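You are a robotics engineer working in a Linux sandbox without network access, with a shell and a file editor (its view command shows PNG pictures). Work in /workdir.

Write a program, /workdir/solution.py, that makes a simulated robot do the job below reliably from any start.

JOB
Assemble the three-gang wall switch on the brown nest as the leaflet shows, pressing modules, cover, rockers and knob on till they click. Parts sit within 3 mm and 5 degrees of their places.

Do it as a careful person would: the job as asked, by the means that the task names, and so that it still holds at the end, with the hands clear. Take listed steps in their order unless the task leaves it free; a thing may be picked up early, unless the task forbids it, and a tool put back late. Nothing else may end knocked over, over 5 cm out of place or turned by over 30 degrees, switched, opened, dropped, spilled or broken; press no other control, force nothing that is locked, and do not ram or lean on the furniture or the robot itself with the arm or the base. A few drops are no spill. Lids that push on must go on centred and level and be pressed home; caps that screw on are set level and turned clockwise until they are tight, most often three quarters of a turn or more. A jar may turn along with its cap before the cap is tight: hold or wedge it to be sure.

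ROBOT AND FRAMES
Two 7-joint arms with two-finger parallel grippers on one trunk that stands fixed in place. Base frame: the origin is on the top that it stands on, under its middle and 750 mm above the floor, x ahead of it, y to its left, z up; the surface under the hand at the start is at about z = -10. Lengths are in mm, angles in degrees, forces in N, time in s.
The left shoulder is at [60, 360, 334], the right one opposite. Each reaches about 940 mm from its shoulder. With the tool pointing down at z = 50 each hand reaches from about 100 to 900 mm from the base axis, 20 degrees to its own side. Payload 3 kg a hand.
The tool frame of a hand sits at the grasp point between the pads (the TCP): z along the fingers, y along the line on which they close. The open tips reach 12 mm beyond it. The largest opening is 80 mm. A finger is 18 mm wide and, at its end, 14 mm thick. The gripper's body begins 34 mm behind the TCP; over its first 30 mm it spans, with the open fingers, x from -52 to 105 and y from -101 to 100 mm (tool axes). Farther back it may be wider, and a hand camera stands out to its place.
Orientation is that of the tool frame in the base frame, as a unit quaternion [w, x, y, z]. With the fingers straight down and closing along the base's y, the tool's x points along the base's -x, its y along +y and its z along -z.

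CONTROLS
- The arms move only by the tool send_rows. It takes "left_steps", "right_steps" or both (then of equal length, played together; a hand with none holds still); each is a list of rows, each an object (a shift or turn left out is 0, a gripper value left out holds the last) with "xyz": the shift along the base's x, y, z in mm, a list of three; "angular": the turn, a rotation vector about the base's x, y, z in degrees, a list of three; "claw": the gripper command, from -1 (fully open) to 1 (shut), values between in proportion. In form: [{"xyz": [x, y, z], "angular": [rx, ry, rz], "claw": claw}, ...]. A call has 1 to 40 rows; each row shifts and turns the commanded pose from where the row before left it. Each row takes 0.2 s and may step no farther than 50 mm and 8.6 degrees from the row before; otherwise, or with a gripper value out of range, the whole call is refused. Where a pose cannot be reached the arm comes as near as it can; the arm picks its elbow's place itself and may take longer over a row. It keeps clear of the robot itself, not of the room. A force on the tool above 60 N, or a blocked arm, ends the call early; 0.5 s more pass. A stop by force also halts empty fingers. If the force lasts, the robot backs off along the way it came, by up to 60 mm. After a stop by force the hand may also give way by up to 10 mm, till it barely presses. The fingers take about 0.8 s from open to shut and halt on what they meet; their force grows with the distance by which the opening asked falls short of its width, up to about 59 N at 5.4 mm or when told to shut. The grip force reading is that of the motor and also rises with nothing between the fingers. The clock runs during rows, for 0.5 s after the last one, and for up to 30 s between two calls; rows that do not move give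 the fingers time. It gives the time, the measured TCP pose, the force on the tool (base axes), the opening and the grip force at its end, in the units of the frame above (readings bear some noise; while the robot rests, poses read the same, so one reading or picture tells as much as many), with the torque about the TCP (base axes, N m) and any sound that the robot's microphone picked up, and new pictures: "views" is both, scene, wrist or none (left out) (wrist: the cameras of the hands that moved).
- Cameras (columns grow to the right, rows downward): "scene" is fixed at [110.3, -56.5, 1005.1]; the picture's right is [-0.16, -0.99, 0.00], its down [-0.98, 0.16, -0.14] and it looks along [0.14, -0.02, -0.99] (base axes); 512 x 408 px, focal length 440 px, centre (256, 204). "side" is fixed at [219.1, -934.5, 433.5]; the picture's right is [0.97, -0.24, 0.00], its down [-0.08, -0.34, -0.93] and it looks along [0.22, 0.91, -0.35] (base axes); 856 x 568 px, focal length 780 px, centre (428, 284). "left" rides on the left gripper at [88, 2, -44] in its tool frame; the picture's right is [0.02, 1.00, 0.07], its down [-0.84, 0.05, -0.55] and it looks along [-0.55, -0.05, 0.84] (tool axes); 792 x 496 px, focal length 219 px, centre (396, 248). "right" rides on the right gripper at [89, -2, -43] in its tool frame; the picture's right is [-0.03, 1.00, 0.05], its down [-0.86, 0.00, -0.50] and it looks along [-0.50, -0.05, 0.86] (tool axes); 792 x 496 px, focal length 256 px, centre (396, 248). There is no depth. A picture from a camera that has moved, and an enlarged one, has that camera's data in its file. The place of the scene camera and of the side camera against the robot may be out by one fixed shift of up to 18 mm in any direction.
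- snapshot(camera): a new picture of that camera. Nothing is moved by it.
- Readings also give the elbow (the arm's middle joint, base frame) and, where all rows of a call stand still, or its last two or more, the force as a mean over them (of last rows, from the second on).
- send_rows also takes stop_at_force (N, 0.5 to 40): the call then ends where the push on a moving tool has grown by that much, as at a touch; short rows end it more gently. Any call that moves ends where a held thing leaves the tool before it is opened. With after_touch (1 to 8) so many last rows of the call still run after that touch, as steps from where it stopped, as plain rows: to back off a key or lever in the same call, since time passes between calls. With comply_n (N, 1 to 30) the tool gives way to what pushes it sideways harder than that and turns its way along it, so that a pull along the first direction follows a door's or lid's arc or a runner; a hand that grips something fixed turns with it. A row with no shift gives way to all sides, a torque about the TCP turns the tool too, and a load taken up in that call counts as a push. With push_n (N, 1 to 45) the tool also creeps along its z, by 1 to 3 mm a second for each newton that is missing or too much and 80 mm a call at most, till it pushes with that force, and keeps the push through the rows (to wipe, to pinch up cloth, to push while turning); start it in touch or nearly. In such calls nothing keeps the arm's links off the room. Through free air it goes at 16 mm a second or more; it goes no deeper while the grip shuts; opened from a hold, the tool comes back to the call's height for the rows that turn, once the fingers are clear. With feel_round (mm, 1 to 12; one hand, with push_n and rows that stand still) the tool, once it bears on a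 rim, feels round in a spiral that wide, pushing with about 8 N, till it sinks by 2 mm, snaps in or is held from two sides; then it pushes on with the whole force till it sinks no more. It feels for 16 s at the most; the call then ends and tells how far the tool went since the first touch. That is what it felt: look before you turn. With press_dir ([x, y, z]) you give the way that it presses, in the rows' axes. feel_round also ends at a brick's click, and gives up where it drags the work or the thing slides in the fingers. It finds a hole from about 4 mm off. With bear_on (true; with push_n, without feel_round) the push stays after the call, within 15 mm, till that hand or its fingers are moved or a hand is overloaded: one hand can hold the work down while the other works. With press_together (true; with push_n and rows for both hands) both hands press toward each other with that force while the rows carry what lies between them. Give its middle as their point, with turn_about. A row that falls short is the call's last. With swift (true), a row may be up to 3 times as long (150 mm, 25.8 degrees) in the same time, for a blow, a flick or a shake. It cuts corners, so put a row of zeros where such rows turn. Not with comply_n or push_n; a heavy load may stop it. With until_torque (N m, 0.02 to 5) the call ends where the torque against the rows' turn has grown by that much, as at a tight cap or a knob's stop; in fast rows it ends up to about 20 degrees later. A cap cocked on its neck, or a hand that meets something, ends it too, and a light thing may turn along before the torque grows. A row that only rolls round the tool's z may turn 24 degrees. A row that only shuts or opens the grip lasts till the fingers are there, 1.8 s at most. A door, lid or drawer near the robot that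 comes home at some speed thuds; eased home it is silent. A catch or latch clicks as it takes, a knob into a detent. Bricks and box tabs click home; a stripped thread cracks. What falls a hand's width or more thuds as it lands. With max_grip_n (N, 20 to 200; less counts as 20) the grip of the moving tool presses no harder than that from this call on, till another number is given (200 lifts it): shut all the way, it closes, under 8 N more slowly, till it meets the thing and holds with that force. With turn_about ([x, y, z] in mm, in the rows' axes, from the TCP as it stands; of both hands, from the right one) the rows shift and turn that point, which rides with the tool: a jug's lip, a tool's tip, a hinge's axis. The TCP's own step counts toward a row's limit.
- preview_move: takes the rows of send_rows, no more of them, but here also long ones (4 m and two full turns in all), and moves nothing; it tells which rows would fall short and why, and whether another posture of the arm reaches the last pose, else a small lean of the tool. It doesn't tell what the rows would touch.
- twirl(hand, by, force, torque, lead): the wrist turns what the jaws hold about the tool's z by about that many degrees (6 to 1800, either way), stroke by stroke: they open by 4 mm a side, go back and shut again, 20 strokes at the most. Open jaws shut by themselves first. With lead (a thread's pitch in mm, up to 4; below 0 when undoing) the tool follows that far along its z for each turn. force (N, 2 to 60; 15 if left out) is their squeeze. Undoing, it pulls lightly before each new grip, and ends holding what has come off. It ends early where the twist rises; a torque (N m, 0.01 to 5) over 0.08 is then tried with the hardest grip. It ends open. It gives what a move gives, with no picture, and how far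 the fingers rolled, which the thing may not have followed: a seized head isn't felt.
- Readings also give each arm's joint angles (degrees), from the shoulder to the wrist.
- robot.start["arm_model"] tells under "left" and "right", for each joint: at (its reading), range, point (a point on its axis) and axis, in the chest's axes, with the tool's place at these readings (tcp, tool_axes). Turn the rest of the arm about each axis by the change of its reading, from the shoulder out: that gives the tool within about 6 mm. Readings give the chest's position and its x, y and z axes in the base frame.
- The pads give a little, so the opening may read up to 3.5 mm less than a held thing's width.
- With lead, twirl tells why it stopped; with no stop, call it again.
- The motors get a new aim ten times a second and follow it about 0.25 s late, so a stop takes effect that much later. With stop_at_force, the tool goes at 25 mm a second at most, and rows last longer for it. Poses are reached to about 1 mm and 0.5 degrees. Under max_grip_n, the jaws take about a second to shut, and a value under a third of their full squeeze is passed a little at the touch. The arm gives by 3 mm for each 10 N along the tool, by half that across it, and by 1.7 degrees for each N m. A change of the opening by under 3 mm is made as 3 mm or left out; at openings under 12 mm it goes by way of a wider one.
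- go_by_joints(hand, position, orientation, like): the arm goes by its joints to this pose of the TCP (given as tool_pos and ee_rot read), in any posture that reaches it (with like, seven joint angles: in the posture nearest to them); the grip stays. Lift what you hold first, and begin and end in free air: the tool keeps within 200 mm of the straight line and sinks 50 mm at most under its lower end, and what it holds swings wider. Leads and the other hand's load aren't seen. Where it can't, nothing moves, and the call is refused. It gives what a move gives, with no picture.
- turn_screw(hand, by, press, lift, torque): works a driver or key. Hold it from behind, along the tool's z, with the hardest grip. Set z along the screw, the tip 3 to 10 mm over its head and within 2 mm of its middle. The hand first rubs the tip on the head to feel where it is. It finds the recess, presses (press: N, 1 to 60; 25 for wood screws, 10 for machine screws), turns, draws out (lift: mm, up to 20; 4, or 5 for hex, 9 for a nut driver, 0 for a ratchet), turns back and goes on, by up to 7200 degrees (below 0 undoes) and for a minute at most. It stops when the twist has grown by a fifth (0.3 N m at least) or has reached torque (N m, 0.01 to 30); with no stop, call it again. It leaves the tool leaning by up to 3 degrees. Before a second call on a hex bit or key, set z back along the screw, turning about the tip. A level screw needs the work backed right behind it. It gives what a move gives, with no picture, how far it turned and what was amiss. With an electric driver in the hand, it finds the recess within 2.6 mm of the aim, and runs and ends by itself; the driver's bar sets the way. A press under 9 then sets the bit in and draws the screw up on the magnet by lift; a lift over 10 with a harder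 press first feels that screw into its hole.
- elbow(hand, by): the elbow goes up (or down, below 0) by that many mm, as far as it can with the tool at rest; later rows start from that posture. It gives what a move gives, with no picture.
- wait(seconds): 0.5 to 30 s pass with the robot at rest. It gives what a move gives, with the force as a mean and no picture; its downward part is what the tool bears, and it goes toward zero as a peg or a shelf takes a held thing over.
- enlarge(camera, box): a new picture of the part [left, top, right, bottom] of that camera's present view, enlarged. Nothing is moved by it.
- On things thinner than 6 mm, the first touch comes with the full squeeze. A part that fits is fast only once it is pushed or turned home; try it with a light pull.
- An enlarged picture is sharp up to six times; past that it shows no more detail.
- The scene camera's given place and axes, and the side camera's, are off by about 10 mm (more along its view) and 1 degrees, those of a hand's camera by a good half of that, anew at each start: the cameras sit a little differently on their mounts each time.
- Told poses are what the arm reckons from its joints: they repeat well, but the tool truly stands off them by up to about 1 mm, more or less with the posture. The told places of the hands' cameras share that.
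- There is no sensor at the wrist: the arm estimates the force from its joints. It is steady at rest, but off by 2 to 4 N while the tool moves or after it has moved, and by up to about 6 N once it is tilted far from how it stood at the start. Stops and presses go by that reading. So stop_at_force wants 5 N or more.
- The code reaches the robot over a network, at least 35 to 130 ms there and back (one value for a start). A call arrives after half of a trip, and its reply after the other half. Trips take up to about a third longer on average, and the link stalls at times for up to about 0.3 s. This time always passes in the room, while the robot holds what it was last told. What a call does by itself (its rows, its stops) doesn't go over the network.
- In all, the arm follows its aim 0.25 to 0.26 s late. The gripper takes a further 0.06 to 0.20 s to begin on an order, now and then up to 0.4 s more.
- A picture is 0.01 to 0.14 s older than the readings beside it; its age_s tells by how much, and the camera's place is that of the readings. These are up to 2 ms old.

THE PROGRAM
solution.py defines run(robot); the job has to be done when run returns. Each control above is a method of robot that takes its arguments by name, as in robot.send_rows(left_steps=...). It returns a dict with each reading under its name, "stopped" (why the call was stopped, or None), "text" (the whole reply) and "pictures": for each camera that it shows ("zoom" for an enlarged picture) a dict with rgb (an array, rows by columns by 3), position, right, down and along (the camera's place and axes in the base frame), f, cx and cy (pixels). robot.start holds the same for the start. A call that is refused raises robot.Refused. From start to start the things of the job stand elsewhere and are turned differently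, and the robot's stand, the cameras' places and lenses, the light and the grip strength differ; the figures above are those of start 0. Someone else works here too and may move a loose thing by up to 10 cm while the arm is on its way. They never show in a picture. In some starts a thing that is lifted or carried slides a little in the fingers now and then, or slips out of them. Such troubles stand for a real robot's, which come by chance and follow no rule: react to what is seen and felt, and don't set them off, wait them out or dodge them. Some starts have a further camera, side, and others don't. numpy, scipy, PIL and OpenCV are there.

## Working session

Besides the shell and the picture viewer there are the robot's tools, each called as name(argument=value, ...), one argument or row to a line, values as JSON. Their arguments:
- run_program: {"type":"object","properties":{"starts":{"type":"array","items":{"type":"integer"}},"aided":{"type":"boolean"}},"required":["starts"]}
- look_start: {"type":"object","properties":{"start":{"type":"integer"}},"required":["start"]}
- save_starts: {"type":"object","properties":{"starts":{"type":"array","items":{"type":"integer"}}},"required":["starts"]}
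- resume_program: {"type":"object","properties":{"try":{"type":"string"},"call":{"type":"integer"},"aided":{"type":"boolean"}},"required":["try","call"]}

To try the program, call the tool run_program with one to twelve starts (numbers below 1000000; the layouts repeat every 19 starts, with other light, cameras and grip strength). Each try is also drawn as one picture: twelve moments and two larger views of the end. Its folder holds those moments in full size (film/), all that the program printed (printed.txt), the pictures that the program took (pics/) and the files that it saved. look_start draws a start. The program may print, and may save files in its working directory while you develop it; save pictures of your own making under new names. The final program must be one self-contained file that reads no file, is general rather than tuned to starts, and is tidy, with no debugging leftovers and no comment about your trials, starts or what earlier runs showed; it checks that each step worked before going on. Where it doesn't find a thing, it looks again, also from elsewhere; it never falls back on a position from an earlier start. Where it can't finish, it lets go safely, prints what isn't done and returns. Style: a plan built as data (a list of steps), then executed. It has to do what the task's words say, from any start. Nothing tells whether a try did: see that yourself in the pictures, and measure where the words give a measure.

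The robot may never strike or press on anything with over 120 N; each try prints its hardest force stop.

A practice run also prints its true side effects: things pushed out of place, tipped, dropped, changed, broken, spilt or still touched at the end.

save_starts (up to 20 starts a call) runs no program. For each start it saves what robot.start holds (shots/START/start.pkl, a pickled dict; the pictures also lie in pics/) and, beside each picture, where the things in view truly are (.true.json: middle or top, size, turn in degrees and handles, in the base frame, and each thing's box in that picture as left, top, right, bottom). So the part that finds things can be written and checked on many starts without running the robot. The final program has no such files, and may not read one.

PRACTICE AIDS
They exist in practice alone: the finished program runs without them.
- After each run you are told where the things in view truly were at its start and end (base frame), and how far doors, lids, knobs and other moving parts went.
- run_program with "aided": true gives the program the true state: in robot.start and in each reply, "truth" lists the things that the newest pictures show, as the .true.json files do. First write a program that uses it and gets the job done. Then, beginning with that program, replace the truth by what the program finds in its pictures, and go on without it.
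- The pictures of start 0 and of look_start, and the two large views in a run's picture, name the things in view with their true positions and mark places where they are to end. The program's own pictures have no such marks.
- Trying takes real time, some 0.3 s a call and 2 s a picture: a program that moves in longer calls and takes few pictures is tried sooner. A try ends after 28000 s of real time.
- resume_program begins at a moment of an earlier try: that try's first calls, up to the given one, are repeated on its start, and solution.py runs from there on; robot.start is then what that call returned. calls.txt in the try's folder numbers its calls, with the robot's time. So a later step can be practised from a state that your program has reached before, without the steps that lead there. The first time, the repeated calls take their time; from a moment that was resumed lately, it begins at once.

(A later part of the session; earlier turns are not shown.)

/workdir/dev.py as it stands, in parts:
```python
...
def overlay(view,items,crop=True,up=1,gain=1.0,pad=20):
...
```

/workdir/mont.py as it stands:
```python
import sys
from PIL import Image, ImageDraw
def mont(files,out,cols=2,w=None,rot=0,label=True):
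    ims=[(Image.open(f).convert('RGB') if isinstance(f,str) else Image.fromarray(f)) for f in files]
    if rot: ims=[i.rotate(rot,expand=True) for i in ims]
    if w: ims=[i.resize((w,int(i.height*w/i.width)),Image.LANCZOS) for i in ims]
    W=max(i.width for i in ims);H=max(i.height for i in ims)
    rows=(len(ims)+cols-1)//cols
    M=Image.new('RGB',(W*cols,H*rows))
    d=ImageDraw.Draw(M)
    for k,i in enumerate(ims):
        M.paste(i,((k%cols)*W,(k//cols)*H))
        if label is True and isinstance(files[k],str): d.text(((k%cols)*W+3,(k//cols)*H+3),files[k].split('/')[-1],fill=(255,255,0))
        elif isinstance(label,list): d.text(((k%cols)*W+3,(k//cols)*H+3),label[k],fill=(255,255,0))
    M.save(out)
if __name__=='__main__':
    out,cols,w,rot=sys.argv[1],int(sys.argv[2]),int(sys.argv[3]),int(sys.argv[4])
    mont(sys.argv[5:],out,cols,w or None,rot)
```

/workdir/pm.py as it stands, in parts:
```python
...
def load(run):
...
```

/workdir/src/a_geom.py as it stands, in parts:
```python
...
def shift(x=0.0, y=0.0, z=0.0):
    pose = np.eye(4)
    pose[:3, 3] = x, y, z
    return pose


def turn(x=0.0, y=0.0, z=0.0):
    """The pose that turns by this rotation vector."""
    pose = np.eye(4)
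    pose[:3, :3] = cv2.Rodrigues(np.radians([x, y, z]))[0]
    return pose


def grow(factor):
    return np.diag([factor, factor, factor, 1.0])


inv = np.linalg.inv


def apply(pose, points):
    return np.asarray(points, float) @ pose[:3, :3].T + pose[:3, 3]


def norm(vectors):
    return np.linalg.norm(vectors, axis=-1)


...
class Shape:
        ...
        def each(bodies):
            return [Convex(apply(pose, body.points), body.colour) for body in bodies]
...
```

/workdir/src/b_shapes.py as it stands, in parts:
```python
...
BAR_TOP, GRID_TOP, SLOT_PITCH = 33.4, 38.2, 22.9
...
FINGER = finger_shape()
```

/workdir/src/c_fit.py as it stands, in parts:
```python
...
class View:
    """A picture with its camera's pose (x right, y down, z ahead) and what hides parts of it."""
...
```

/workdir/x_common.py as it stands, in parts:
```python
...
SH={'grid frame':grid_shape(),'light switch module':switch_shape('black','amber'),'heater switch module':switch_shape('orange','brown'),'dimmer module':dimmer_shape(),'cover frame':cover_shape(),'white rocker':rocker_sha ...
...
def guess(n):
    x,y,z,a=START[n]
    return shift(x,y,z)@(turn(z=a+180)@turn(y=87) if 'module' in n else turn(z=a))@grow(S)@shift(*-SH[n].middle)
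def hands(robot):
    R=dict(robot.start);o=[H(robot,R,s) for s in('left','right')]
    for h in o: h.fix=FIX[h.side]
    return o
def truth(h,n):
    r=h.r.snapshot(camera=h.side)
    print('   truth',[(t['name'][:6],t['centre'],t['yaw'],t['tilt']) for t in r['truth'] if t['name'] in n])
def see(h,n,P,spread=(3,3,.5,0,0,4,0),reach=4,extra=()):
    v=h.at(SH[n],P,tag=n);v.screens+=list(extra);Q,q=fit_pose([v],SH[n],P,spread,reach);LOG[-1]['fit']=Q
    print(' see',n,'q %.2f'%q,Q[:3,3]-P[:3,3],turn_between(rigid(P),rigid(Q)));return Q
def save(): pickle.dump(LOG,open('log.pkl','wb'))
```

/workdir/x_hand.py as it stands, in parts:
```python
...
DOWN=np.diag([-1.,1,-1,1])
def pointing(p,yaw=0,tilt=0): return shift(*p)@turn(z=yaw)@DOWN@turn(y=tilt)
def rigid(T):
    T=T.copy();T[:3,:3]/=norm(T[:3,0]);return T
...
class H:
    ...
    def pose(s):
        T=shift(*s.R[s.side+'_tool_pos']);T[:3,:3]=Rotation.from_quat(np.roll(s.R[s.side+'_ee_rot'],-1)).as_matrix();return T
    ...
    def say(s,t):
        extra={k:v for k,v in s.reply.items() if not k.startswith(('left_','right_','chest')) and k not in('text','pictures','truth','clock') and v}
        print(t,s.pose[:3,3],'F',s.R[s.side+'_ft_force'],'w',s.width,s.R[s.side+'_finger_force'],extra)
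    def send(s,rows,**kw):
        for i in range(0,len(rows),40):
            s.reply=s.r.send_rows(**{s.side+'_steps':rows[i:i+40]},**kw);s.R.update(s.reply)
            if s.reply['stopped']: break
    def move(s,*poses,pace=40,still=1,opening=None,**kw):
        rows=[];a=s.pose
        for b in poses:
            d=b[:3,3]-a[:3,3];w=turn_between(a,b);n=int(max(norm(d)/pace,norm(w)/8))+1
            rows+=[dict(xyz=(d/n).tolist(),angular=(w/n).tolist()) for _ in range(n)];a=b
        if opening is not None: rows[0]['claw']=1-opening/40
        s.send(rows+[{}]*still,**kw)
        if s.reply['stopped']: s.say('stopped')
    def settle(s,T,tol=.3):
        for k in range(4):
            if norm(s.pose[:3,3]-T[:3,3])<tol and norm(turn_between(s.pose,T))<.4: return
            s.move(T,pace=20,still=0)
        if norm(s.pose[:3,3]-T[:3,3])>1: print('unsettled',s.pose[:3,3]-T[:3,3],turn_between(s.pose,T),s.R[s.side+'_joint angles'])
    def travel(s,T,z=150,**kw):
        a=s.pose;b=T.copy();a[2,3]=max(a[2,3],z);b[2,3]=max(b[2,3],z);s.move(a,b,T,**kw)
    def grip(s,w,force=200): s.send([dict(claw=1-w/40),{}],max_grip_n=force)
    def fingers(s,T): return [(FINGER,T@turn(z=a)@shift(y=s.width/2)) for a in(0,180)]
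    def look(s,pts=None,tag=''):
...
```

resume_program(
  try="008_start0",
  call=18,
  aided=true,
)

```text
start 0: the program ran to its end; ended at 52 s after 36 calls; force stops 0; side effects: none; picture: runs/009_start0/film.png
truly, at the start (base frame, mm): grid frame middle [268.0, 83.0, 5.0], turned -84.0 degrees; light switch module middle [226.0, -328.0, 0.0], turned 81.0 degrees; dimmer module middle [471.0, -25.0, 1.0], turned -121.0 degrees; heater switch module middle [538.0, -270.0, 0.0], turned 139.0 degrees; cover frame middle [167.0, -153.0, -5.0], turned 119.0 degrees; white rocker middle [490.0, -249.0, -5.0], turned -18.0 degrees; red rocker middle [437.0, -72.0, -5.0], turned -44.0 degrees; dimmer knob middle [159.0, -267.0, -3.0], turned 29.0 degrees; boxed wall switch middle [651.0, -420.0, 88.0], turned -54.0 degrees; switch leaflet middle [629.0, 34.0, 125.0], turned -82.0 degrees; boxed wall switch middle [653.0, -419.0, 49.0], turned -57.0 degrees; boxed wall switch middle [654.0, -418.0, 10.0], turned -60.0 degrees; switch bench bin middle [625.0, 350.0, 20.0], turned -83.0 degrees
truly, at the end (base frame, mm): grid frame middle [345.0, -80.0, 24.0], turned -84.0 degrees; light switch module middle [226.0, -328.0, 0.0], turned 81.0 degrees; dimmer module middle [471.0, -25.0, 1.0], turned -121.0 degrees; heater switch module middle [538.0, -270.0, 0.0], turned 139.0 degrees; cover frame middle [167.0, -153.0, -5.0], turned 119.0 degrees; white rocker middle [490.0, -249.0, -5.0], turned -18.0 degrees; red rocker middle [437.0, -72.0, -5.0], turned -44.0 degrees; dimmer knob middle [159.0, -267.0, -3.0], turned 29.0 degrees; switch leaflet middle [629.0, 34.0, 125.0], turned -82.0 degrees
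nest 0.557250990560753 [[0.09633, 0.94143, 0.0, 345.73521], [-0.94143, 0.09633, 0.0, -79.48537], [0.0, 0.0, 0.94634, -12.13432], [0.0, 0.0, 0.0, 1.0]]
 see grid frame q 0.67 [ 0.56  0.66 -0.51] [ 0.    0.   -0.22]
down [268.3  83.4   8.8] F [-1.1, -0.1, -0.5] w 29.9 0.0 {"right joints allow a turn about the tool's z of": [100.0, -310.0]}
gripped [268.3  83.4   8.8] F [-1.2, -0.1, -0.3] w 21.9 21.6 {"right joints allow a turn about the tool's z of": [100.0, -310.0]}
lifted [268.4  83.7  79.6] F [-1.4, 0.7, 0.0] w 21.9 22.6 {"right joints allow a turn about the tool's z of": [100.0, -310.0]}
 see grid frame q 0.57 [ 0.19 -0.25  0.86] [-0.26  0.56 -0.28]
 see grid frame q 0.52 [ 0.34  0.39 -0.3 ] [-0.2  -0.29 -0.17]
 see nest q 0.54 [ 0.85 -0.36  1.26] [ 0.  0. -0.]
hover [346.9 -79.8  32.7] F [0.0, 0.9, 0.1] w 21.9 22.5 {"right joints allow a turn about the tool's z of": [130.0, -300.0]}
[346.03 -80.04  26.8 ]
stopped [345.6 -79.6  28.3] F [0.0, 0.7, -0.6] w 21.9 22.3 {'stopped': "stopped in row 5 (right hand): the force on the tool changed by as much as was asked; the commanded pose now lies on the row's line, as far along as the tool got", "right joints allow a turn about the tool's z of": [130.0, -300.0], 'stopped in row 5 (right hand)': "the force on the tool changed by as much as was asked; the commanded pose now lies on the row's line, as far along as the tool got"}
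placed [345.6 -79.6  28.3] F [0.0, 0.7, -0.6] w 21.9 22.3 {'stopped': "stopped in row 5 (right hand): the force on the tool changed by as much as was asked; the commanded pose now lies on the row's line, as far along as the tool got", "right joints allow a turn about the tool's z of": [130.0, -300.0], 'stopped in row 5 (right hand)': "the force on the tool changed by as much as was asked; the commanded pose now lies on the row's line, as far along as the tool got"}
 see grid frame q 0.65 [-0.95  0.56  1.14] [0.09 0.04 0.47]
   truth [('grid f', [345.0, -80.0, 24.0], -84.0, 0)]
```

```bash
cd /workdir && python3 - <<'E'
s=open('x_hand.py').read()
s=s.replace("if not k.startswith(('left_','right_','chest'))","if not k.startswith(('left','right','chest','stopped in'))").replace("extra={k:v for","extra={k:str(v)[:110] for")
open('x_hand.py','w').write(s)
E
cat >> x_common.py <<'E'
N=shift(345.3,-79.6,-10)@turn(z=-84.1)@grow(S)
def pick(h,n,G,w,force=30,P=None,z=130):
    P=guess(n) if P is None else P
    h.travel(shift(z=40)@rigid(P)@G,z,opening=w)
    P=see(h,n,P,(3,3,.5,0,0,4,0));T=rigid(P)@G
    h.move(shift(z=14)@T);h.settle(shift(z=14)@T);h.move(T,stop_at_force=8);h.say('down')
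    h.grip(0,force);h.say('gripped');h.move(shift(z=70)@T)
    Q=see(h,n,h.pose@inv(G)@grow(S),(2,2,2,3,3,3,0));return inv(rigid(Q))@h.pose
def hover(h,n,G,seat,z,zt=130):
    h.travel(shift(z=z+10)@seat@G,zt);h.settle(shift(z=z)@seat@G)
    Q=see(h,n,h.pose@inv(G)@grow(S),(1,1,1,3,3,3,0));G=inv(rigid(Q))@h.pose
    see(h,'grid frame',N@shift(z=BAR_TOP),(2,2,.5,0,0,1,0),3,[(SH[n],Q)]);h.look(tag='hover')
    h.settle(shift(z=z-2)@seat@G);h.say('hover');print('seat tcp',(seat@G)[:3,3]);return G
def press(h,T,w,f):
    h.travel(shift(z=15)@T,100,opening=w);h.move(shift(z=-3)@T,pace=3,stop_at_force=6);h.say('touch')
    for k in f:
        h.send([{}]*3,push_n=k);h.say('push %d'%k)
    print(h.reply['text'][:60]);h.move(shift(z=60)@h.pose)
E
cat > exp5.py <<'E'
def run(robot):
    L,R=hands(robot);h=R
    n='light switch module'
    G=shift(z=4)@DOWN@turn(y=-65)@shift(z=-3.3)
    P=guess(n);T=rigid(P)@G;print(T)
    if T[2,2]>0: G=shift(z=4)@DOWN@turn(y=65)@shift(z=-3.3)
    if (rigid(P)@G)[2,0]>0: G=G@turn(z=180)
    G=inv(rigid(P))@shift(z=2.5)@rigid(P)@G
    print(rigid(P)@G)
    G=pick(h,n,G,60)
    seat=rigid(N@shift(SLOT_PITCH,0,GRID_TOP))
    if (seat@G)[1,2]<0: seat=seat@turn(z=180)
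    G=hover(h,n,G,seat,23)
    h.move(shift(z=7)@seat@G,pace=2,stop_at_force=8);h.say('in');h.look(tag='in')
    h.grip(56);truth(h,[n]);h.move(h.pose@shift(z=-50));h.move(shift(z=60)@h.pose)
    press(h,pointing(seat[:3,3]+[0,0,8.75*S+11.94],6),10,(8,12,16,20,25,30,35,40,45))
    see(h,n,seat@grow(S),(2,2,2,3,3,2,0));truth(h,[n]);save()
E
cat src/a_geom.py src/b_shapes.py src/c_fit.py x_hand.py x_common.py exp5.py > solution.py; tail -2 runs/009_start0/calls.txt
```

```text
53 51.6 s enlarge
54 51.8 s snapshot
```

resume_program(
  try="009_start0",
  call=54,
  aided=true,
)

```text
start 0: the program ran to its end; ended at 98 s after 45 calls; force stops 1, the hardest at 60 N; side effects: none; picture: runs/010_start0/film.png
truly, at the start (base frame, mm): grid frame middle [268.0, 83.0, 5.0], turned -84.0 degrees; light switch module middle [226.0, -328.0, 0.0], turned 81.0 degrees; dimmer module middle [471.0, -25.0, 1.0], turned -121.0 degrees; heater switch module middle [538.0, -270.0, 0.0], turned 139.0 degrees; cover frame middle [167.0, -153.0, -5.0], turned 119.0 degrees; white rocker middle [490.0, -249.0, -5.0], turned -18.0 degrees; red rocker middle [437.0, -72.0, -5.0], turned -44.0 degrees; dimmer knob middle [159.0, -267.0, -3.0], turned 29.0 degrees; boxed wall switch middle [651.0, -420.0, 88.0], turned -54.0 degrees; switch leaflet middle [629.0, 34.0, 125.0], turned -82.0 degrees; boxed wall switch middle [653.0, -419.0, 49.0], turned -57.0 degrees; boxed wall switch middle [654.0, -418.0, 10.0], turned -60.0 degrees; switch bench bin middle [625.0, 350.0, 20.0], turned -83.0 degrees
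truly, at the end (base frame, mm): grid frame middle [345.0, -80.0, 24.0], turned -84.0 degrees; light switch module middle [226.0, -328.0, 0.0], turned 81.0 degrees; dimmer module middle [471.0, -25.0, 1.0], turned -121.0 degrees; heater switch module middle [538.0, -270.0, 0.0], turned 139.0 degrees; cover frame middle [167.0, -153.0, -5.0], turned 119.0 degrees; white rocker middle [490.0, -249.0, -5.0], turned -18.0 degrees; red rocker middle [437.0, -72.0, -5.0], turned -44.0 degrees; dimmer knob middle [159.0, -267.0, -3.0], turned 29.0 degrees; switch leaflet middle [629.0, 34.0, 125.0], turned -82.0 degrees; boxed wall switch middle [651.0, -420.0, 88.0], turned -54.0 degrees; boxed wall switch middle [653.0, -419.0, 49.0], turned -57.0 degrees; boxed wall switch middle [654.0, -418.0, 10.0], turned -60.0 degrees
[[   0.15    0.99    0.06  224.49]
 [   0.92   -0.16    0.37 -337.51]
 [   0.37    0.     -0.93    3.5 ]
 [   0.      0.      0.      1.  ]]
[[  -0.15   -0.99    0.06  224.49]
 [  -0.92    0.16    0.37 -337.51]
 [  -0.37   -0.     -0.93    6.  ]
 [   0.      0.      0.      1.  ]]
 see light switch module q 0.00 [0. 0. 0.] [0. 0. 0.]
unsettled [ 71.61 142.01 102.6 ] [ 9.12 -9.5  39.18] [-22.5, -52.7, 81.3, 173.6, 89.5, 52.3, -63.4]
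down [ 295.9 -197.2  120.2] F [-0.5, -0.8, -0.1] w 59.8 0.0 {}
gripped [ 295.8 -197.2  119.9] F [-0.6, -0.9, -0.1] w 0.0 37.0 {}
 see light switch module q 0.21 [ 2.58 -1.99  1.65] [-0.33 -0.97 -1.19]
 see light switch module q 0.24 [ 2.14  0.16 -0.31] [0.83 1.   0.86]
 see grid frame q 0.73 [-0.29 -0.59 -0.64] [0.   0.   0.26]
hover [ 348.6 -104.1   53.2] F [0.4, -1.2, 1.6] w 0.0 36.7 {}
seat tcp [ 348.47 -104.31   31.83]
in [ 348.8 -104.1   39.4] F [1.5, -0.4, 0.8] w 0.0 36.8 {}
   truth [('light ', [226.0, -328.0, 0.0], 81.0, 87)]
touch [ 347.8 -100.3   43.5] F [-0.9, 0.4, 0.0] w 9.9 0.0 {'stops so far': '1, the hardest at 60 N'}
push 8 [ 347.9 -100.6   38.9] F [-4.1, -1.4, 8.9] w 9.9 0.1 {'stops so far': '1, the hardest at 60 N'}
push 12 [ 347.9 -100.6   38.9] F [-5.1, -0.3, 12.1] w 9.9 0.1 {'stops so far': '1, the hardest at 60 N'}
push 16 [ 347.9 -100.6   38.9] F [-4.9, -0.4, 15.5] w 9.9 0.1 {'stops so far': '1, the hardest at 60 N'}
push 20 [ 347.9 -100.6   38.9] F [-6.1, -0.6, 18.8] w 9.9 0.1 {'stops so far': '1, the hardest at 60 N'}
push 25 [ 347.9 -100.6   38.9] F [-7.6, -0.7, 25.0] w 9.9 0.0 {'stops so far': '1, the hardest at 60 N'}
push 30 [ 347.9 -100.6   38.9] F [-8.1, -0.7, 28.4] w 9.9 0.1 {'stops so far': '1, the hardest at 60 N'}
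push 35 [ 347.9 -100.6   38.9] F [-9.3, -0.9, 34.5] w 9.9 0.1 {'stops so far': '1, the hardest at 60 N'}
push 40 [ 347.9 -100.6   38.9] F [-11.2, -1.2, 41.5] w 9.9 0.1 {'stops so far': '1, the hardest at 60 N'}
push 45 [ 347.9 -100.6   38.9] F [-11.9, -1.2, 44.6] w 9.9 0.0 {'stops so far': '1, the hardest at 60 N'}
clock: 96.8
left_tool_pos: [250.2, 620.2, 380.1]
left_ee_rot
 see light switch module q 0.30 [-0.07 -0.38  2.6 ] [5.18 1.47 0.28]
   truth [('light ', [226.0, -328.0, 0.0], 81.0, 87)]
```

```bash
cd /workdir && sed -n '72,86p' runs/010_start0/calls.txt; sed -i "s/n='light switch module'/n='heater switch module'/; s/;print(T)//; /print(rigid(P)@G)/d" exp5.py; cat src/a_geom.py src/b_shapes.py src/c_fit.py x_hand.py x_common.py exp5.py > solution.py
```

```text
72 70.6 s send_rows
73 70.6 s enlarge
74 70.8 s enlarge
75 70.9 s snapshot
76 71.7 s send_rows
77 72.4 s send_rows
78 73.2 s send_rows
79 73.9 s send_rows
80 76.3 s send_rows
81 76.3 s snapshot
82 77.5 s send_rows
83 77.5 s snapshot
84 78.7 s send_rows
85 79.9 s send_rows
86 84.2 s send_rows
```

resume_program(
  try="009_start0",
  call=54,
  aided=true,
)

```text
start 0: the program ran to its end; ended at 99 s after 44 calls; force stops 0; side effects: none; picture: runs/011_start0/film.png
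truly, at the start (base frame, mm): grid frame middle [268.0, 83.0, 5.0], turned -84.0 degrees; light switch module middle [226.0, -328.0, 0.0], turned 81.0 degrees; dimmer module middle [471.0, -25.0, 1.0], turned -121.0 degrees; heater switch module middle [538.0, -270.0, 0.0], turned 139.0 degrees; cover frame middle [167.0, -153.0, -5.0], turned 119.0 degrees; white rocker middle [490.0, -249.0, -5.0], turned -18.0 degrees; red rocker middle [437.0, -72.0, -5.0], turned -44.0 degrees; dimmer knob middle [159.0, -267.0, -3.0], turned 29.0 degrees; boxed wall switch middle [651.0, -420.0, 88.0], turned -54.0 degrees; switch leaflet middle [629.0, 34.0, 125.0], turned -82.0 degrees; boxed wall switch middle [653.0, -419.0, 49.0], turned -57.0 degrees; boxed wall switch middle [654.0, -418.0, 10.0], turned -60.0 degrees; switch bench bin middle [625.0, 350.0, 20.0], turned -83.0 degrees
truly, at the end (base frame, mm): 
 see heater switch module q 0.76 [-0.04  0.12  0.38] [0.   0.   0.13]
down [ 545.2 -275.7    6.7] F [-1.4, -0.2, 0.6] w 59.8 0.0 {}
gripped [ 545.2 -275.7    6.5] F [-1.2, -0.1, 0.7] w 43.9 29.4 {}
 see heater switch module q 0.81 [ 0.67 -0.25  0.23] [ 0.23 -0.02  0.23]
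unsettled [ 17.91 -11.5   68.18] [ 5.32 -8.82 10.72] [-91.6, 99.0, 55.3, 158.0, -92.5, 31.8, -208.4]
 see heater switch module q 0.80 [ 0.   -0.22  0.09] [-0.06  0.24 -0.17]
 see grid frame q 0.81 [ 0.42  0.16 -0.01] [0.   0.   0.24]
unsettled [15.64 -7.92 58.35] [ 5.2  -7.36 10.33] [-81.4, 86.9, 54.0, 156.7, -89.4, 16.3, -208.9]
hover [ 363.9 -113.9  109.9] F [0.6, -1.1, 0.7] w 43.9 28.7 {}
seat tcp [ 348.26 -105.98   30.55]
in [ 365.2 -113.1  109.8] F [0.8, -1.3, 0.1] w 43.9 28.5 {}
   truth [('heater', [363.0, -203.0, 3.0], 134.0, 180)]
touch [356.  -94.6 158.5] F [1.1, -0.2, -0.2] w 9.9 0.1 {}
push 8 [355.5 -89.3 153.7] F [0.9, -0.6, 0.5] w 9.9 0.1 {}
push 12 [355.  -83.6 148.1] F [1.0, -0.7, 0.3] w 9.9 0.1 {}
push 16 [354.4 -73.7 138.6] F [0.8, -0.7, -0.8] w 9.9 0.2 {}
push 20 [353.  -60.7 126.7] F [0.4, -0.4, -0.1] w 9.9 0.1 {}
push 25 [352.1 -49.7 116.9] F [0.7, -0.8, -0.1] w 9.9 0.0 {}
push 30 [351.4 -36.8 104.1] F [0.8, 0.2, 1.3] w 9.9 0.1 {}
push 35 [349.9 -23.5  92.4] F [0.6, -1.1, 1.1] w 9.9 0.2 {}
push 40 [349.3 -10.   80.2] F [0.9, -1.0, 0.7] w 9.9 0.2 {}
push 45 [348.4   2.9  67.6] F [0.4, -0.6, 1.0] w 9.9 0.0 {}
clock: 98.1
left_tool_pos: [250.2, 620.1, 379.8]
left_ee_rot
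 see heater switch module q 0.00 [0. 0. 0.] [0. 0. 0.]
   truth []
```

```bash
cd /workdir && python3 -c "
import pickle
for s in (0,14):
    d=pickle.load(open(f'shots/{s}/start.pkl','rb'))
    for h in ('left','right')[s>0:]: print(d['arm_model'][h])
    print(d['chest position'],d['chest axes'])
for s in range(19):
    d=pickle.load(open(f'shots/{s}/start.pkl','rb'));print(s,d['left_tool_pos'],d['left_joint angles'],d['right_tool_pos'],d['right_joint angles'])
"; cat runs/007_start0/printed.txt | cut -c1-220 | sed -n '14,32p'
```

```text
{'at': [54.29, 4.77, -28.84, 126.4, 3.04, 49.45, 23.51], 'range': [[-164.0, 164.0], [-99.0, 99.0], [-164.0, 164.0], [6.0, 174.0], [-164.0, 164.0], [-33.0, 179.0], [-209.0, 119.0]], 'point': [[60.0, 360.0, 0.0], [60.0, 360.0, 0.0], [75.3, 338.7, 314.9], [149.7, 303.4, 308.9], [464.5, 161.4, 122.0], [464.5, 161.4, 122.0], [545.2, 126.2, 15.0]], 'axis': [[0.0, 0.0, -1.0], [0.8119, 0.5838, 0.0], [-0.0485, 0.0675, -0.9965], [0.4307, 0.9016, 0.0401], [-0.6966, 0.3038, 0.65], [0.3997, 0.9167, -0.0002], [-0.0001, 0.0002, 1.0]], 'slides': [False, False, False, False, False, False, False], 'tcp': [545.2, 126.1, -85.0], 'tool_axes': [[-1.0, 0.0008, -0.0001], [0.0008, 1.0, -0.0002], [0.0001, -0.0002, -1.0]]}
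{'at': [-1.06, -2.54, -0.24, 130.89, -0.05, 51.56, -1.32], 'range': [[-164.0, 164.0], [-99.0, 99.0], [-164.0, 164.0], [6.0, 174.0], [-164.0, 164.0], [-33.0, 179.0], [-209.0, 119.0]], 'point': [[60.0, -360.0, 0.0], [60.0, -360.0, 0.0], [46.0, -359.7, 315.7], [128.4, -361.6, 319.4], [480.6, -369.5, 145.8], [480.6, -369.5, 145.8], [568.8, -371.5, 39.0]], 'axis': [[0.0, 0.0, 1.0], [0.0184, 0.9998, 0.0], [-0.0443, 0.0008, 0.999], [0.0226, 0.9997, 0.0002], [0.7841, -0.0176, -0.6204], [0.0221, 0.9998, -0.0004], [0.0016, -0.0005, -1.0]], 'slides': [False, False, False, False, False, False, False], 'tcp': [569.0, -371.6, -61.0], 'tool_axes': [[-1.0, -0.001, -0.0016], [-0.001, 1.0, -0.0005], [0.0016, -0.0005, -1.0]]}
[0.2, 0.1, 334.0] [[1.0, 0.0, 0.0], [0.0, 1.0, 0.0], [0.0, 0.0, 1.0]]
{'at': [-67.14, -24.49, -19.88, 140.01, -9.09, 63.44, -81.31], 'range': [[-164.0, 164.0], [-99.0, 99.0], [-164.0, 164.0], [6.0, 174.0], [-164.0, 164.0], [-33.0, 179.0], [-209.0, 119.0]], 'point': [[60.0, -360.0, 0.0], [60.0, -360.0, 0.0], [9.1, -239.3, 287.6], [10.7, -315.2, 319.8], [55.4, -692.8, 221.2], [55.4, -692.8, 221.2], [68.8, -779.8, 114.2]], 'axis': [[0.0, 0.0, 1.0], [0.9215, 0.3885, 0.0], [-0.161, 0.382, 0.91], [0.9868, 0.0801, 0.141], [0.1356, -0.8844, -0.4466], [0.9884, 0.1517, -0.0003], [-0.0002, -0.0006, -1.0]], 'slides': [False, False, False, False, False, False, False], 'tcp': [68.7, -779.9, 14.2], 'tool_axes': [[-1.0, -0.0006, 0.0002], [-0.0006, 1.0, -0.0006], [-0.0002, -0.0006, -1.0]]}
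[-0.0, 0.0, 334.2] [[1.0, -0.0002, 0.0], [0.0002, 1.0, 0.0], [0.0, 0.0, 1.0]]
0 [545.2, 126.1, 249.2] [54.3, 4.8, -28.8, 126.4, 3.0, 49.4, 23.5] [568.9, -371.6, 273.0] [-1.1, -2.5, -0.2, 130.9, 0.0, 51.6, -1.3]
1 [501.7, 199.6, 308.6] [13.4, -11.8, 6.4, 135.5, 1.5, 56.2, 18.7] [583.9, -229.0, 301.2] [8.9, 0.6, 5.1, 122.6, -0.1, 56.8, 14.0]
2 [594.7, 219.0, 264.8] [8.9, 5.2, 5.9, 122.5, -0.7, 52.3, 15.2] [603.1, -276.9, 333.8] [4.4, 0.3, 4.3, 117.9, 0.0, 61.8, 8.8]
3 [554.6, 74.3, 338.1] [26.3, 3.8, 3.8, 112.9, -0.3, 63.3, 30.2] [509.9, -285.9, 277.7] [4.6, -11.8, 4.7, 140.4, 1.2, 51.4, 8.4]
4 [512.9, 192.0, 339.5] [13.7, -11.4, 6.4, 130.2, 1.4, 61.2, 19.2] [440.2, -272.9, 258.6] [7.1, -21.8, 5.9, 153.2, 3.0, 48.6, 10.7]
5 [625.3, 182.2, 347.9] [10.8, 7.1, 7.0, 107.2, -0.8, 65.7, 18.0] [495.0, -233.9, 277.9] [6.2, -12.4, 9.8, 140.9, 2.7, 51.4, 14.1]
6 [617.3, 241.3, 330.2] [7.5, 3.9, 4.7, 113.9, -0.4, 62.2, 12.3] [511.6, -259.4, 321.2] [6.0, -13.8, 6.3, 135.5, 1.7, 58.4, 11.2]
7 [529.8, -41.3, 337.9] [35.7, 11.9, 5.2, 102.3, -1.1, 65.9, 41.2] [476.0, -473.9, 304.1] [-16.0, -18.1, 0.8, 142.5, 0.3, 55.6, -15.5]
8 [655.5, 105.8, 257.1] [19.6, 21.1, 4.0, 101.2, -1.7, 57.8, 24.2] [488.9, -330.4, 336.2] [0.1, -20.6, 3.6, 139.8, 1.4, 60.7, 2.7]
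9 [472.6, 260.6, 300.8] [6.8, -19.3, 6.5, 144.1, 2.9, 55.1, 11.3] [536.1, -118.2, 304.1] [22.1, -0.7, 4.8, 123.6, 0.0, 57.0, 26.9]
10 [484.9, -17.2, 346.4] [35.9, 2.9, 5.8, 112.8, -0.3, 64.3, 41.9] [386.4, -364.7, 306.2] [-3.7, -39.4, 2.8, 158.8, 2.0, 60.5, -2.6]
11 [456.4, 343.7, 309.4] [1.4, -25.0, 0.9, 147.8, 0.4, 57.2, 2.0] [646.4, -160.4, 331.0] [14.8, 12.4, 4.3, 102.5, -1.0, 65.1, 19.5]
12 [555.9, 111.7, 288.9] [21.8, 3.7, 4.9, 120.6, -0.4, 55.7, 26.9] [482.3, -314.5, 265.9] [1.6, -16.2, 4.5, 146.8, 1.8, 49.3, 4.9]
13 [577.1, 357.4, 313.2] [2.3, -4.0, -2.0, 126.2, -0.2, 57.8, 0.4] [645.8, -178.8, 317.7] [13.0, 11.9, 4.4, 105.3, -1.0, 62.8, 17.8]
14 [551.3, -95.6, 320.6] [39.2, 22.2, 4.4, 90.0, -1.8, 67.9, 43.9] [68.6, -779.8, 348.1] [-67.1, -24.5, -19.9, 140.0, -9.1, 63.4, -81.3]
15 [528.6, 287.1, 250.5] [6.1, -6.2, 2.8, 138.8, 0.4, 47.4, 8.5] [523.4, -125.2, 257.4] [21.6, 0.5, 5.3, 129.7, -0.1, 49.9, 26.9]
16 [624.8, 209.5, 249.6] [8.0, 11.4, 7.2, 116.6, -1.8, 52.1, 16.2] [497.0, -258.1, 309.0] [6.6, -15.5, 6.3, 139.1, 2.0, 56.3, 11.6]
17 [618.7, 238.1, 278.0] [7.7, 7.2, 4.7, 117.7, -0.7, 55.1, 12.8] [534.8, -245.6, 324.1] [7.2, -9.5, 6.1, 130.6, 1.2, 58.8, 12.6]
18 [525.4, 121.1, 304.6] [21.3, -2.4, 5.8, 125.7, 0.3, 56.8, 27.0] [519.5, -317.4, 327.8] [0.6, -14.4, 4.5, 135.2, 1.3, 59.1, 4.3]
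sf [351.3, -59.4, 69.1] [0.0, 0.001, 1.0, 0.005] [18.7, 14.0, 23.1, 151.8, -18.9, 15.8, 59.5] [-0.1, -0.6, -0.2] 20.8
wait [351.3, -59.7, 69.2] [0.0, 0.001, 1.0, 0.005] [18.7, 13.9, 23.1, 151.8, -18.9, 15.8, 59.4] [-0.2, -0.6, -0.2] 22.4
every row is in reach 0.06762075424194336
tilt [350.8, -60.2, 121.1] [-0.362, 0.607, 0.605, 0.366] [6.2, 7.6, 24.2, 156.5, 111.2, 51.8, 15.9] [2.1, -0.2, 1.0] 27.1
zero [350.7, -60.1, 121.1] [-0.362, 0.606, 0.607, 0.364] [6.2, 7.6, 24.2, 156.5, 111.1, 51.8, 16.0] [2.0, -0.3, 0.8] 27.9
zero5 [350.6, -60.1, 121.1] [-0.362, 0.606, 0.607, 0.364] [6.2, 7.6, 24.2, 156.5, 111.0, 51.8, 16.0] [2.0, -0.1, 0.9] 29.4
back [350.4, -59.2, 150.0] [-0.002, -0.001, 1.0, 0.0] [15.1, -2.3, 31.3, 152.8, 2.8, 29.3, 43.9] [-1.4, -0.1, 0.0] 32.8
gbj [350.4, -100.2, 150.1] [-0.003, 0.0, 1.0, 0.002] [9.4, -7.3, 34.1, 157.9, 9.3, 28.5, 35.0] [-0.6, 0.4, -1.4] 33.7
0.40260767936706543
down [349.6, -99.8, 100.0] [0.002, 0.0, 1.0, 0.0] [6.7, 4.1, 33.6, 158.0, -7.5, 18.5, 47.3] [-0.5, 0.8, 0.2] 34.7
zero10 [349.3, -100.2, 100.0] [0.002, 0.0, 1.0, 0.001] [6.6, 4.0, 33.7, 158.2, -7.2, 18.4, 47.1] [-0.1, 0.6, -0.2] 37.2
gbj [350.1, -100.0, 149.8] [0.001, 0.0, 1.0, -0.003] [75.1, -7.3, -34.9, 157.9, -9.4, 28.5, 48.7] [0.1, 0.0, -1.0] 40.0
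1.0957674980163574
down [350.2, -100.1, 100.6] [-0.003, 0.0, 1.0, 0.003] [77.4, 4.0, -33.9, 157.9, 8.3, 19.0, 35.7] [-1.0, 0.4, 0.5] 40.9
zero10 [350.0, -100.1, 100.7] [-0.003, 0.0, 1.0, 0.003] [77.4, 3.9, -34.0, 157.9, 8.0, 19.0, 35.9] [-1.1, 0.5, 0.2] 43.5
gbj [350.7, -99.9, 150.3] [-0.002, 0.001, 1.0, 0.002] [56.8, -6.4, -15.7, 158.1, -3.0, 28.1, 43.9] [-0.5, -0.8, -0.1] 44.9
0.5778071880340576
down [349.5, -100.3, 100.1] [0.002, 0.001, 1.0, -0.003] [57.1, 3.4, -14.6, 158.1, 1.6, 18.7, 41.0] [0.1, -2.1, 0.8] 45.8
zero10 [349.4, -100.4, 100.0] [0.002, 0.001, 1.0, -0.003] [57.1, 3.4, -14.6, 158.1, 1.5, 18.6, 41.1] [-0.1, -1.9, 0.6] 48.4
```

```bash
cd /workdir && cat > src/e_chain.py <<'E'
# ----------------------------------------------------------------------------------------------
# The arms' joints
# ----------------------------------------------------------------------------------------------


class Chain:
    """The kinematics of one arm. All methods work on many postures (rows of seven angles) at once."""

    def __init__(self, model, chest):
        self.at = np.array(model["at"])
        self.low, self.high = np.array(model["range"]).T
        self.points, self.axes = apply(chest, model["point"]), np.array(model["axis"]) @ chest[:3, :3].T
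        self.axes /= norm(self.axes)[:, None]
        self.tool = chest @ frame(model["tcp"], model["tool_axes"])
        self.skews = np.cross(np.eye(3), self.axes[:, None])

    def state(self, postures):
        """The tool's pose, and a point on each joint's axis with that axis."""
        angles = np.radians(postures - self.at)[..., None, None]
        links = np.zeros((len(postures), 7, 4, 4)) + np.eye(4)
        links[..., :3, :3] += np.sin(angles) * self.skews + (1 - np.cos(angles)) * (self.skews @ self.skews)
        links[..., :3, 3] = self.points - (links[..., :3, :3] @ self.points[..., None])[..., 0]
        for joint in range(1, 7):
            links[:, joint] = links[:, joint - 1] @ links[:, joint]
        points, axes = ((links[..., :3, :3] @ each[..., None])[..., 0] for each in (self.points, self.axes))
        return links[:, 6] @ self.tool, points + links[..., :3, 3], axes

    def margin(self, postures):
        """How far the postures stay from the nearest joint limit."""
        return np.minimum(postures - self.low, self.high - postures).min(-1)

    def approach(self, postures, goals, rounds):
        """The nearby postures that put the tool at the goals, and how far they miss them."""
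        for left in range(rounds, -1, -1):
            tools, points, axes = self.state(postures)
            twist = Rotation.from_matrix(goals[..., :3, :3] @ tools[:, :3, :3].transpose(0, 2, 1)).as_rotvec()
            error = np.hstack([goals[..., :3, 3] - tools[:, :3, 3], 200 * twist])
            if not left:
                return postures, norm(error)
            rates = np.concatenate([np.cross(axes, tools[:, None, :3, 3] - points), 200 * axes], 2)
            room = np.minimum(postures - self.low, self.high - postures)
            used = rates * np.clip(room / 6, 0.02, 1)[..., None]
            push = np.linalg.solve(rates.transpose(0, 2, 1) @ used + 16 * np.eye(6), error[..., None])
            change = np.degrees(used @ push)[..., 0]
            change /= np.maximum(1, np.abs(change).max(1, keepdims=True) / 30)
            postures = np.clip(postures + change, self.low, self.high)


E
python3 - <<'E'
s=open('/workdir/src/a_geom.py').read()
s=s.replace('''inv = np.linalg.inv
''','''def frame(origin, axes):
    pose = shift(*origin)
    pose[:3, :3] = Rotation.from_matrix(np.transpose(axes)).as_matrix()
    return pose


inv = np.linalg.inv
''')
open('/workdir/src/a_geom.py','w').write(s)
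s=open('/workdir/x_hand.py').read()
s=s.replace('''        a=s.pose;b=T.copy();a[2,3]=max(a[2,3],z);b[2,3]=max(b[2,3],z);s.move(a,b,T,**kw)
''','''        a=s.pose;b=T.copy();a[2,3]=max(a[2,3],z);b[2,3]=max(b[2,3],z);s.move(a,still=0)
        c=Chain(MODEL[s.side],shift(z=334));q0=np.array(s.R[s.side+'_joint angles'])
        Q=np.array([20,0,10,140,0,40,0])+np.random.default_rng(0).uniform(-1,1,(200,7))*[60,30,60,20,100,40,180]
        Q,m=c.approach(np.clip(Q,c.low+8,c.high-8),T,20);Q=Q[m<.5];q=Q[np.argmax(np.minimum(c.margin(Q),20)-.1*np.abs(Q[:,1])-.05*np.abs(Q[:,2]))]
        q=c.approach(q[None],b,8)[0][0]
        s.reply=s.r.go_by_joints(hand=s.side,position=b[:3,3].tolist(),orientation=np.roll(Rotation.from_matrix(b[:3,:3]).as_quat(),1).tolist(),like=q.tolist());s.R.update(s.reply)
        print('gbj',q.round(),np.abs(q-s.R[s.side+'_joint angles']).max().round(1))
        s.move(T,**kw)
''')
open('/workdir/x_hand.py','w').write(s)
import pickle
d=pickle.load(open('/workdir/shots/0/start.pkl','rb'))
open('/workdir/x_common.py','a').write('MODEL='+repr(d['arm_model'])+'\n')
E
cat > mkx.sh <<'E'
cat src/a_geom.py src/b_shapes.py src/c_fit.py src/e_chain.py x_hand.py x_common.py exp5.py > solution.py
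E
sh mkx.sh
```

```text
(no output)
```

resume_program(
  try="009_start0",
  call=54,
  aided=true,
)

```text
start 0: the program ran to its end; ended at 106 s after 49 calls; force stops 0; side effects: none; picture: runs/012_start0/film.png
truly, at the start (base frame, mm): grid frame middle [268.0, 83.0, 5.0], turned -84.0 degrees; light switch module middle [226.0, -328.0, 0.0], turned 81.0 degrees; dimmer module middle [471.0, -25.0, 1.0], turned -121.0 degrees; heater switch module middle [538.0, -270.0, 0.0], turned 139.0 degrees; cover frame middle [167.0, -153.0, -5.0], turned 119.0 degrees; white rocker middle [490.0, -249.0, -5.0], turned -18.0 degrees; red rocker middle [437.0, -72.0, -5.0], turned -44.0 degrees; dimmer knob middle [159.0, -267.0, -3.0], turned 29.0 degrees; boxed wall switch middle [651.0, -420.0, 88.0], turned -54.0 degrees; switch leaflet middle [629.0, 34.0, 125.0], turned -82.0 degrees; boxed wall switch middle [653.0, -419.0, 49.0], turned -57.0 degrees; boxed wall switch middle [654.0, -418.0, 10.0], turned -60.0 degrees; switch bench bin middle [625.0, 350.0, 20.0], turned -83.0 degrees
truly, at the end (base frame, mm): grid frame middle [345.0, -80.0, 24.0], turned -85.0 degrees; light switch module middle [226.0, -328.0, 0.0], turned 81.0 degrees; dimmer module middle [471.0, -25.0, 1.0], turned -121.0 degrees; heater switch module middle [347.0, -101.0, 22.0], turned -85.0 degrees; cover frame middle [167.0, -153.0, -5.0], turned 119.0 degrees; white rocker middle [490.0, -249.0, -5.0], turned -18.0 degrees; red rocker middle [437.0, -72.0, -5.0], turned -44.0 degrees; dimmer knob middle [159.0, -267.0, -3.0], turned 29.0 degrees; switch leaflet middle [629.0, 34.0, 125.0], turned -82.0 degrees; boxed wall switch middle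 [651.0, -420.0, 88.0], turned -54.0 degrees; boxed wall switch middle [653.0, -419.0, 49.0], turned -57.0 degrees; boxed wall switch middle [654.0, -418.0, 10.0], turned -60.0 degrees
gbj [   7.   17.   -2.  127.   20.   53. -148.] 2.1
 see heater switch module q 0.76 [-0.04  0.03  0.47] [0.   0.   0.13]
unsettled [-0.24 -0.42  0.94] [0.28 0.09 0.25] [4.9, 31.3, 1.3, 125.0, 23.0, 41.3, -152.4]
down [ 545.7 -276.2    6. ] F [-0.3, -0.7, 0.3] w 59.8 0.1 {}
gripped [ 545.6 -276.3    5.8] F [-0.4, -0.3, 0.4] w 43.9 28.6 {}
 see heater switch module q 0.81 [ 0.28 -0.02  0.84] [ 0.01  0.09 -0.14]
gbj [ 20.   5.  -0. 159.  96.  62.  17.] 3.8
 see heater switch module q 0.79 [0.15 0.07 0.29] [-0.33  0.35 -0.12]
 see grid frame q 0.76 [ 0.02 -0.01  0.03] [0.   0.   0.33]
hover [ 348.2 -105.8   51.8] F [1.2, -0.2, 0.4] w 43.9 28.5 {}
seat tcp [ 347.97 -105.66   30.74]
stopped [ 348.2 -105.9   44.2] F [0.4, -0.1, 3.5] w 43.9 28.4 {'stopped': 'stopped in row 7 (right hand): the force on the tool changed by as much as was asked; the commanded pose now l'}
in [ 348.2 -105.9   44.2] F [0.4, -0.1, 3.5] w 43.9 28.4 {'stopped': 'stopped in row 7 (right hand): the force on the tool changed by as much as was asked; the commanded pose now l'}
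   truth [('heater', [346.0, -101.0, 35.0], -84.0, 9)]
gbj [-31.  10.  67. 157. -27.  21.  55.] 2.4
stopped [ 347.6 -100.9   56.8] F [-0.6, -0.4, -0.5] w 9.9 0.1 {'stopped': 'stopped in row 3 (right hand): the force on the tool changed by as much as was asked; the commanded pose now l'}
touch [ 347.6 -100.9   56.8] F [-0.6, -0.4, -0.5] w 9.9 0.1 {'stopped': 'stopped in row 3 (right hand): the force on the tool changed by as much as was asked; the commanded pose now l'}
push 8 [ 348.2 -101.    53.7] F [0.0, -1.6, 6.3] w 9.9 1.0 {}
push 12 [ 348.5 -100.7   52.9] F [0.0, 0.0, 10.1] w 9.9 0.6 {}
push 16 [ 348.6 -100.6   52.5] F [-0.5, -0.4, 13.7] w 9.9 0.6 {}
push 20 [ 348.7 -100.3   52.3] F [-1.1, -1.5, 17.8] w 9.9 0.9 {}
push 25 [ 348.8 -100.3   51.8] F [-2.4, -2.2, 25.9] w 9.9 0.3 {}
push 30 [ 348.8 -100.4   51. ] F [-2.9, -2.7, 29.4] w 9.9 0.2 {}
push 35 [ 348.7 -100.8   47.2] F [-3.3, -4.8, 28.5] w 9.9 0.4 {'heard': 'snap'}
push 40 [ 348.7 -100.8   47.1] F [-5.3, -6.7, 40.2] w 9.9 0.6 {}
push 45 [ 348.8 -100.8   47. ] F [-5.9, -7.2, 43.9] w 9.9 0.6 {}
clock: 104.5
left_tool_pos: [250.2, 619.9, 380.0]
left_ee_ro
 see heater switch module q 0.69 [-1.12  0.14  1.51] [ 0.06  0.6  -0.43]
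   truth [('heater', [347.0, -101.0, 22.0], -85.0, 0)]
```

```bash
cd /workdir && sed -n '68,92p' runs/012_start0/calls.txt | tr '\n' ';'; ls runs/012_start0/pics | grep png | tr '\n' ' '; cat > showlog.py <<'E'
from dev import *
import x_shapes
E
cat > showlog.py <<'E'
from dev import *
exec(open('x_hand.py').read());exec(open('x_common.py').read())
L=pickle.load(open(sys.argv[1]+'/log.pkl','rb'));ims=[];lab=[]
idx=[int(a) for a in sys.argv[2:]] or range(len(L))
for i in idx:
    l=L[i];v=View(l['rgb'],l['pose'],l['focal'],l['centre'],[(FINGER,l['tool']@turn(z=a)@shift(y=l['width']/2)) for a in(0,180)])
    ims.append(overlay(v,[(SH[l['tag']],l['fit'])] if 'fit' in l else [],crop=False,gain=1.3));lab.append(f"{i} {l['tag']}")
mont(ims,'v/a.png',3,560,180,lab)
E
python3 showlog.py runs/012_start0
```

```text
68 67.9 s send_rows;69 68.0 s enlarge;70 69.0 s send_rows;71 75.6 s go_by_joints;72 76.7 s send_rows;73 77.5 s send_rows;74 78.2 s send_rows;75 79.0 s send_rows;76 79.7 s send_rows;77 79.8 s enlarge;78 80.0 s enlarge;79 80.1 s snapshot;80 80.9 s send_rows;81 81.6 s send_rows;82 83.5 s send_rows;83 83.6 s snapshot;84 84.8 s send_rows;85 84.8 s snapshot;86 86.0 s send_rows;87 87.1 s send_rows;88 87.9 s send_rows;89 91.3 s go_by_joints;90 92.8 s send_rows;91 94.1 s send_rows;92 95.2 s send_rows;065_right.png 066_left.png 067_right.png 072_zoom.png 082_zoom.png 092_zoom.png 093_zoom.png 094_right.png 099_right.png 101_right.png 122_zoom.png 123_right.png 
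```

View /workdir/v/a.png

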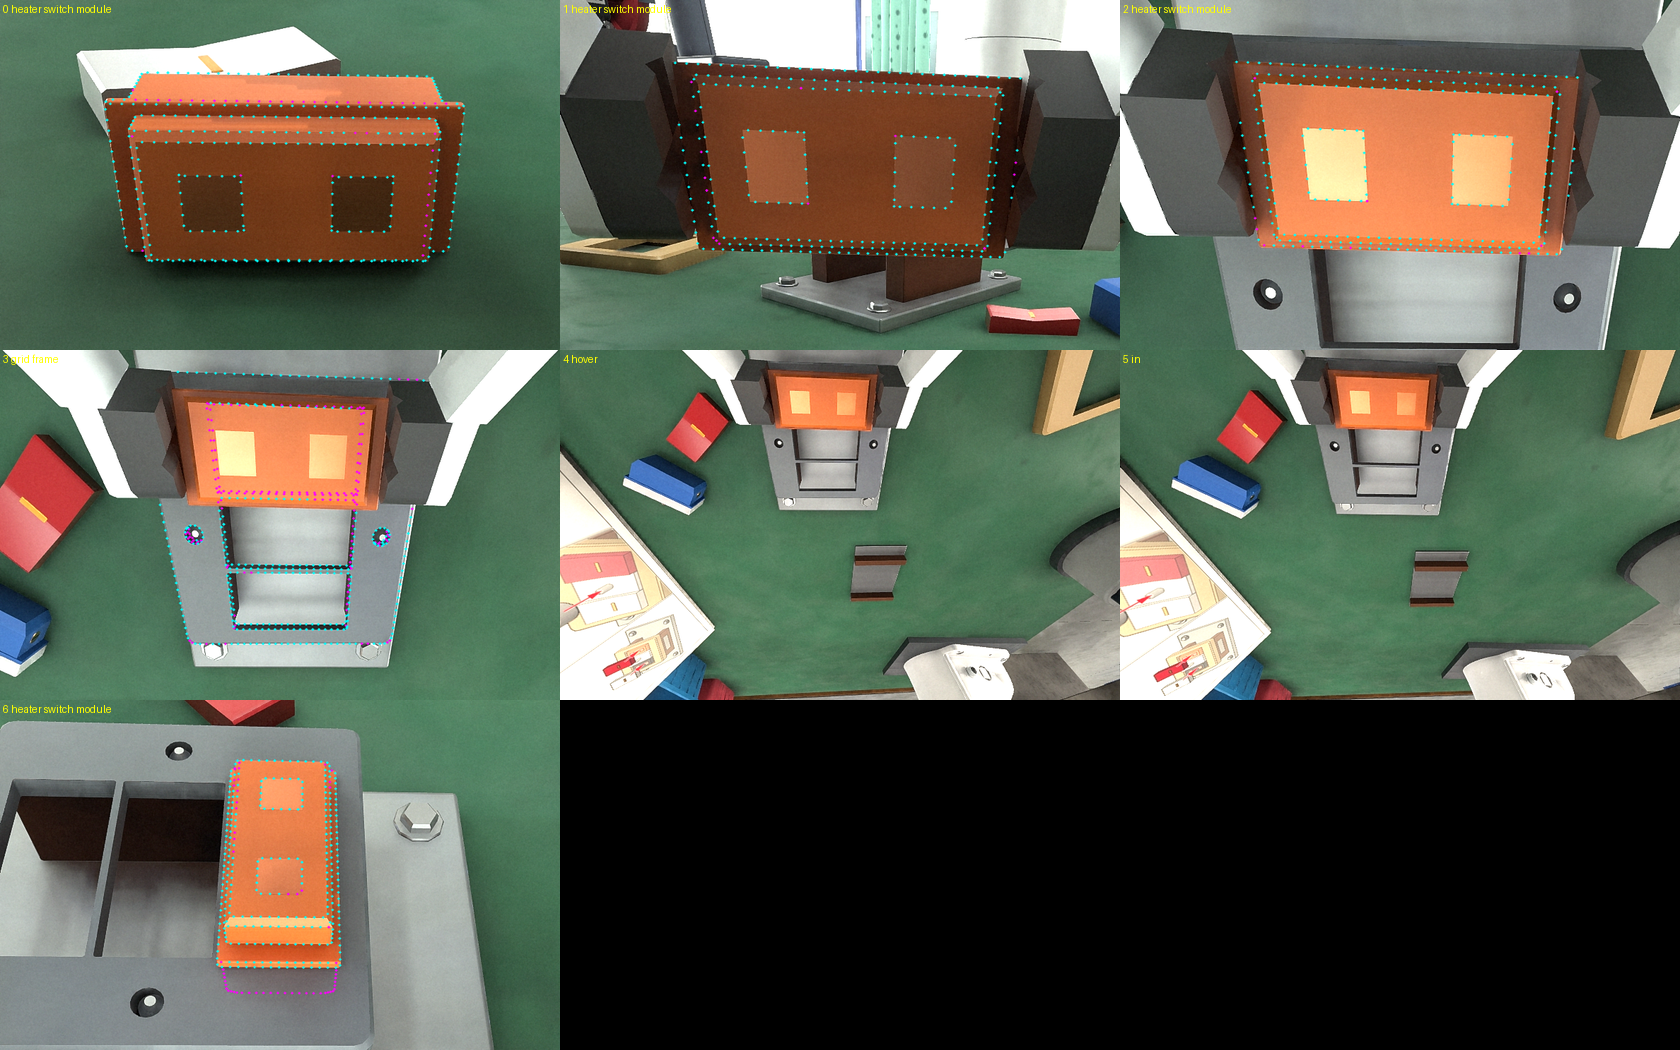

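```bash
cd /workdir && python3 - <<'E'
s=open('x_common.py').read()
s=s.replace("""        h.send([{}]*3,push_n=k);h.say('push %d'%k)
    print(h.reply['text'][:60]);h.move""","""        h.send([{}]*3,push_n=k);print(k,h.pose[2,3],h.reply.get('heard') or '',end='; ')
    print();h.move""")
open('x_common.py','w').write(s)
s=open('x_hand.py').read()
s=s.replace("        if s.reply['stopped']: s.say('stopped')\n","").replace("str(v)[:110]","str(v)[:60]").replace("        print('gbj'","        if 0: print('gbj'")
open('x_hand.py','w').write(s)
E
cat > exp5.py <<'E'
def modgrip(n):
    G=shift(z=4)@DOWN@turn(y=-65)@shift(z=-3.3)
    P=guess(n);T=rigid(P)@G
    if T[2,2]>0: G=shift(z=4)@DOWN@turn(y=65)@shift(z=-3.3)
    if (rigid(P)@G)[2,0]>0: G=G@turn(z=180)
    return inv(rigid(P))@shift(z=2.5)@rigid(P)@G
def run(robot):
    L,R=hands(robot);h=R
    n='heater switch module'
    seat=rigid(N@shift(SLOT_PITCH,0,GRID_TOP))
    h.send([dict(xyz=[0,0,-4])])
    for k in range(7): h.send([dict(xyz=[0,0,-1.5])]);h.say('step')
    h.grip(56);truth(h,[n]);h.move(h.pose@shift(z=-50));h.move(shift(z=60)@h.pose)
    press(h,pointing(seat[:3,3]+[0,0,8.75*S+11.94],6),10,(8,16,20,25,30,35,40))
    n='light switch module'
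    G=pick(L,n,modgrip(n),60) if 0 else None
    save()
E
sh mkx.sh
```

```text
(no output)
```

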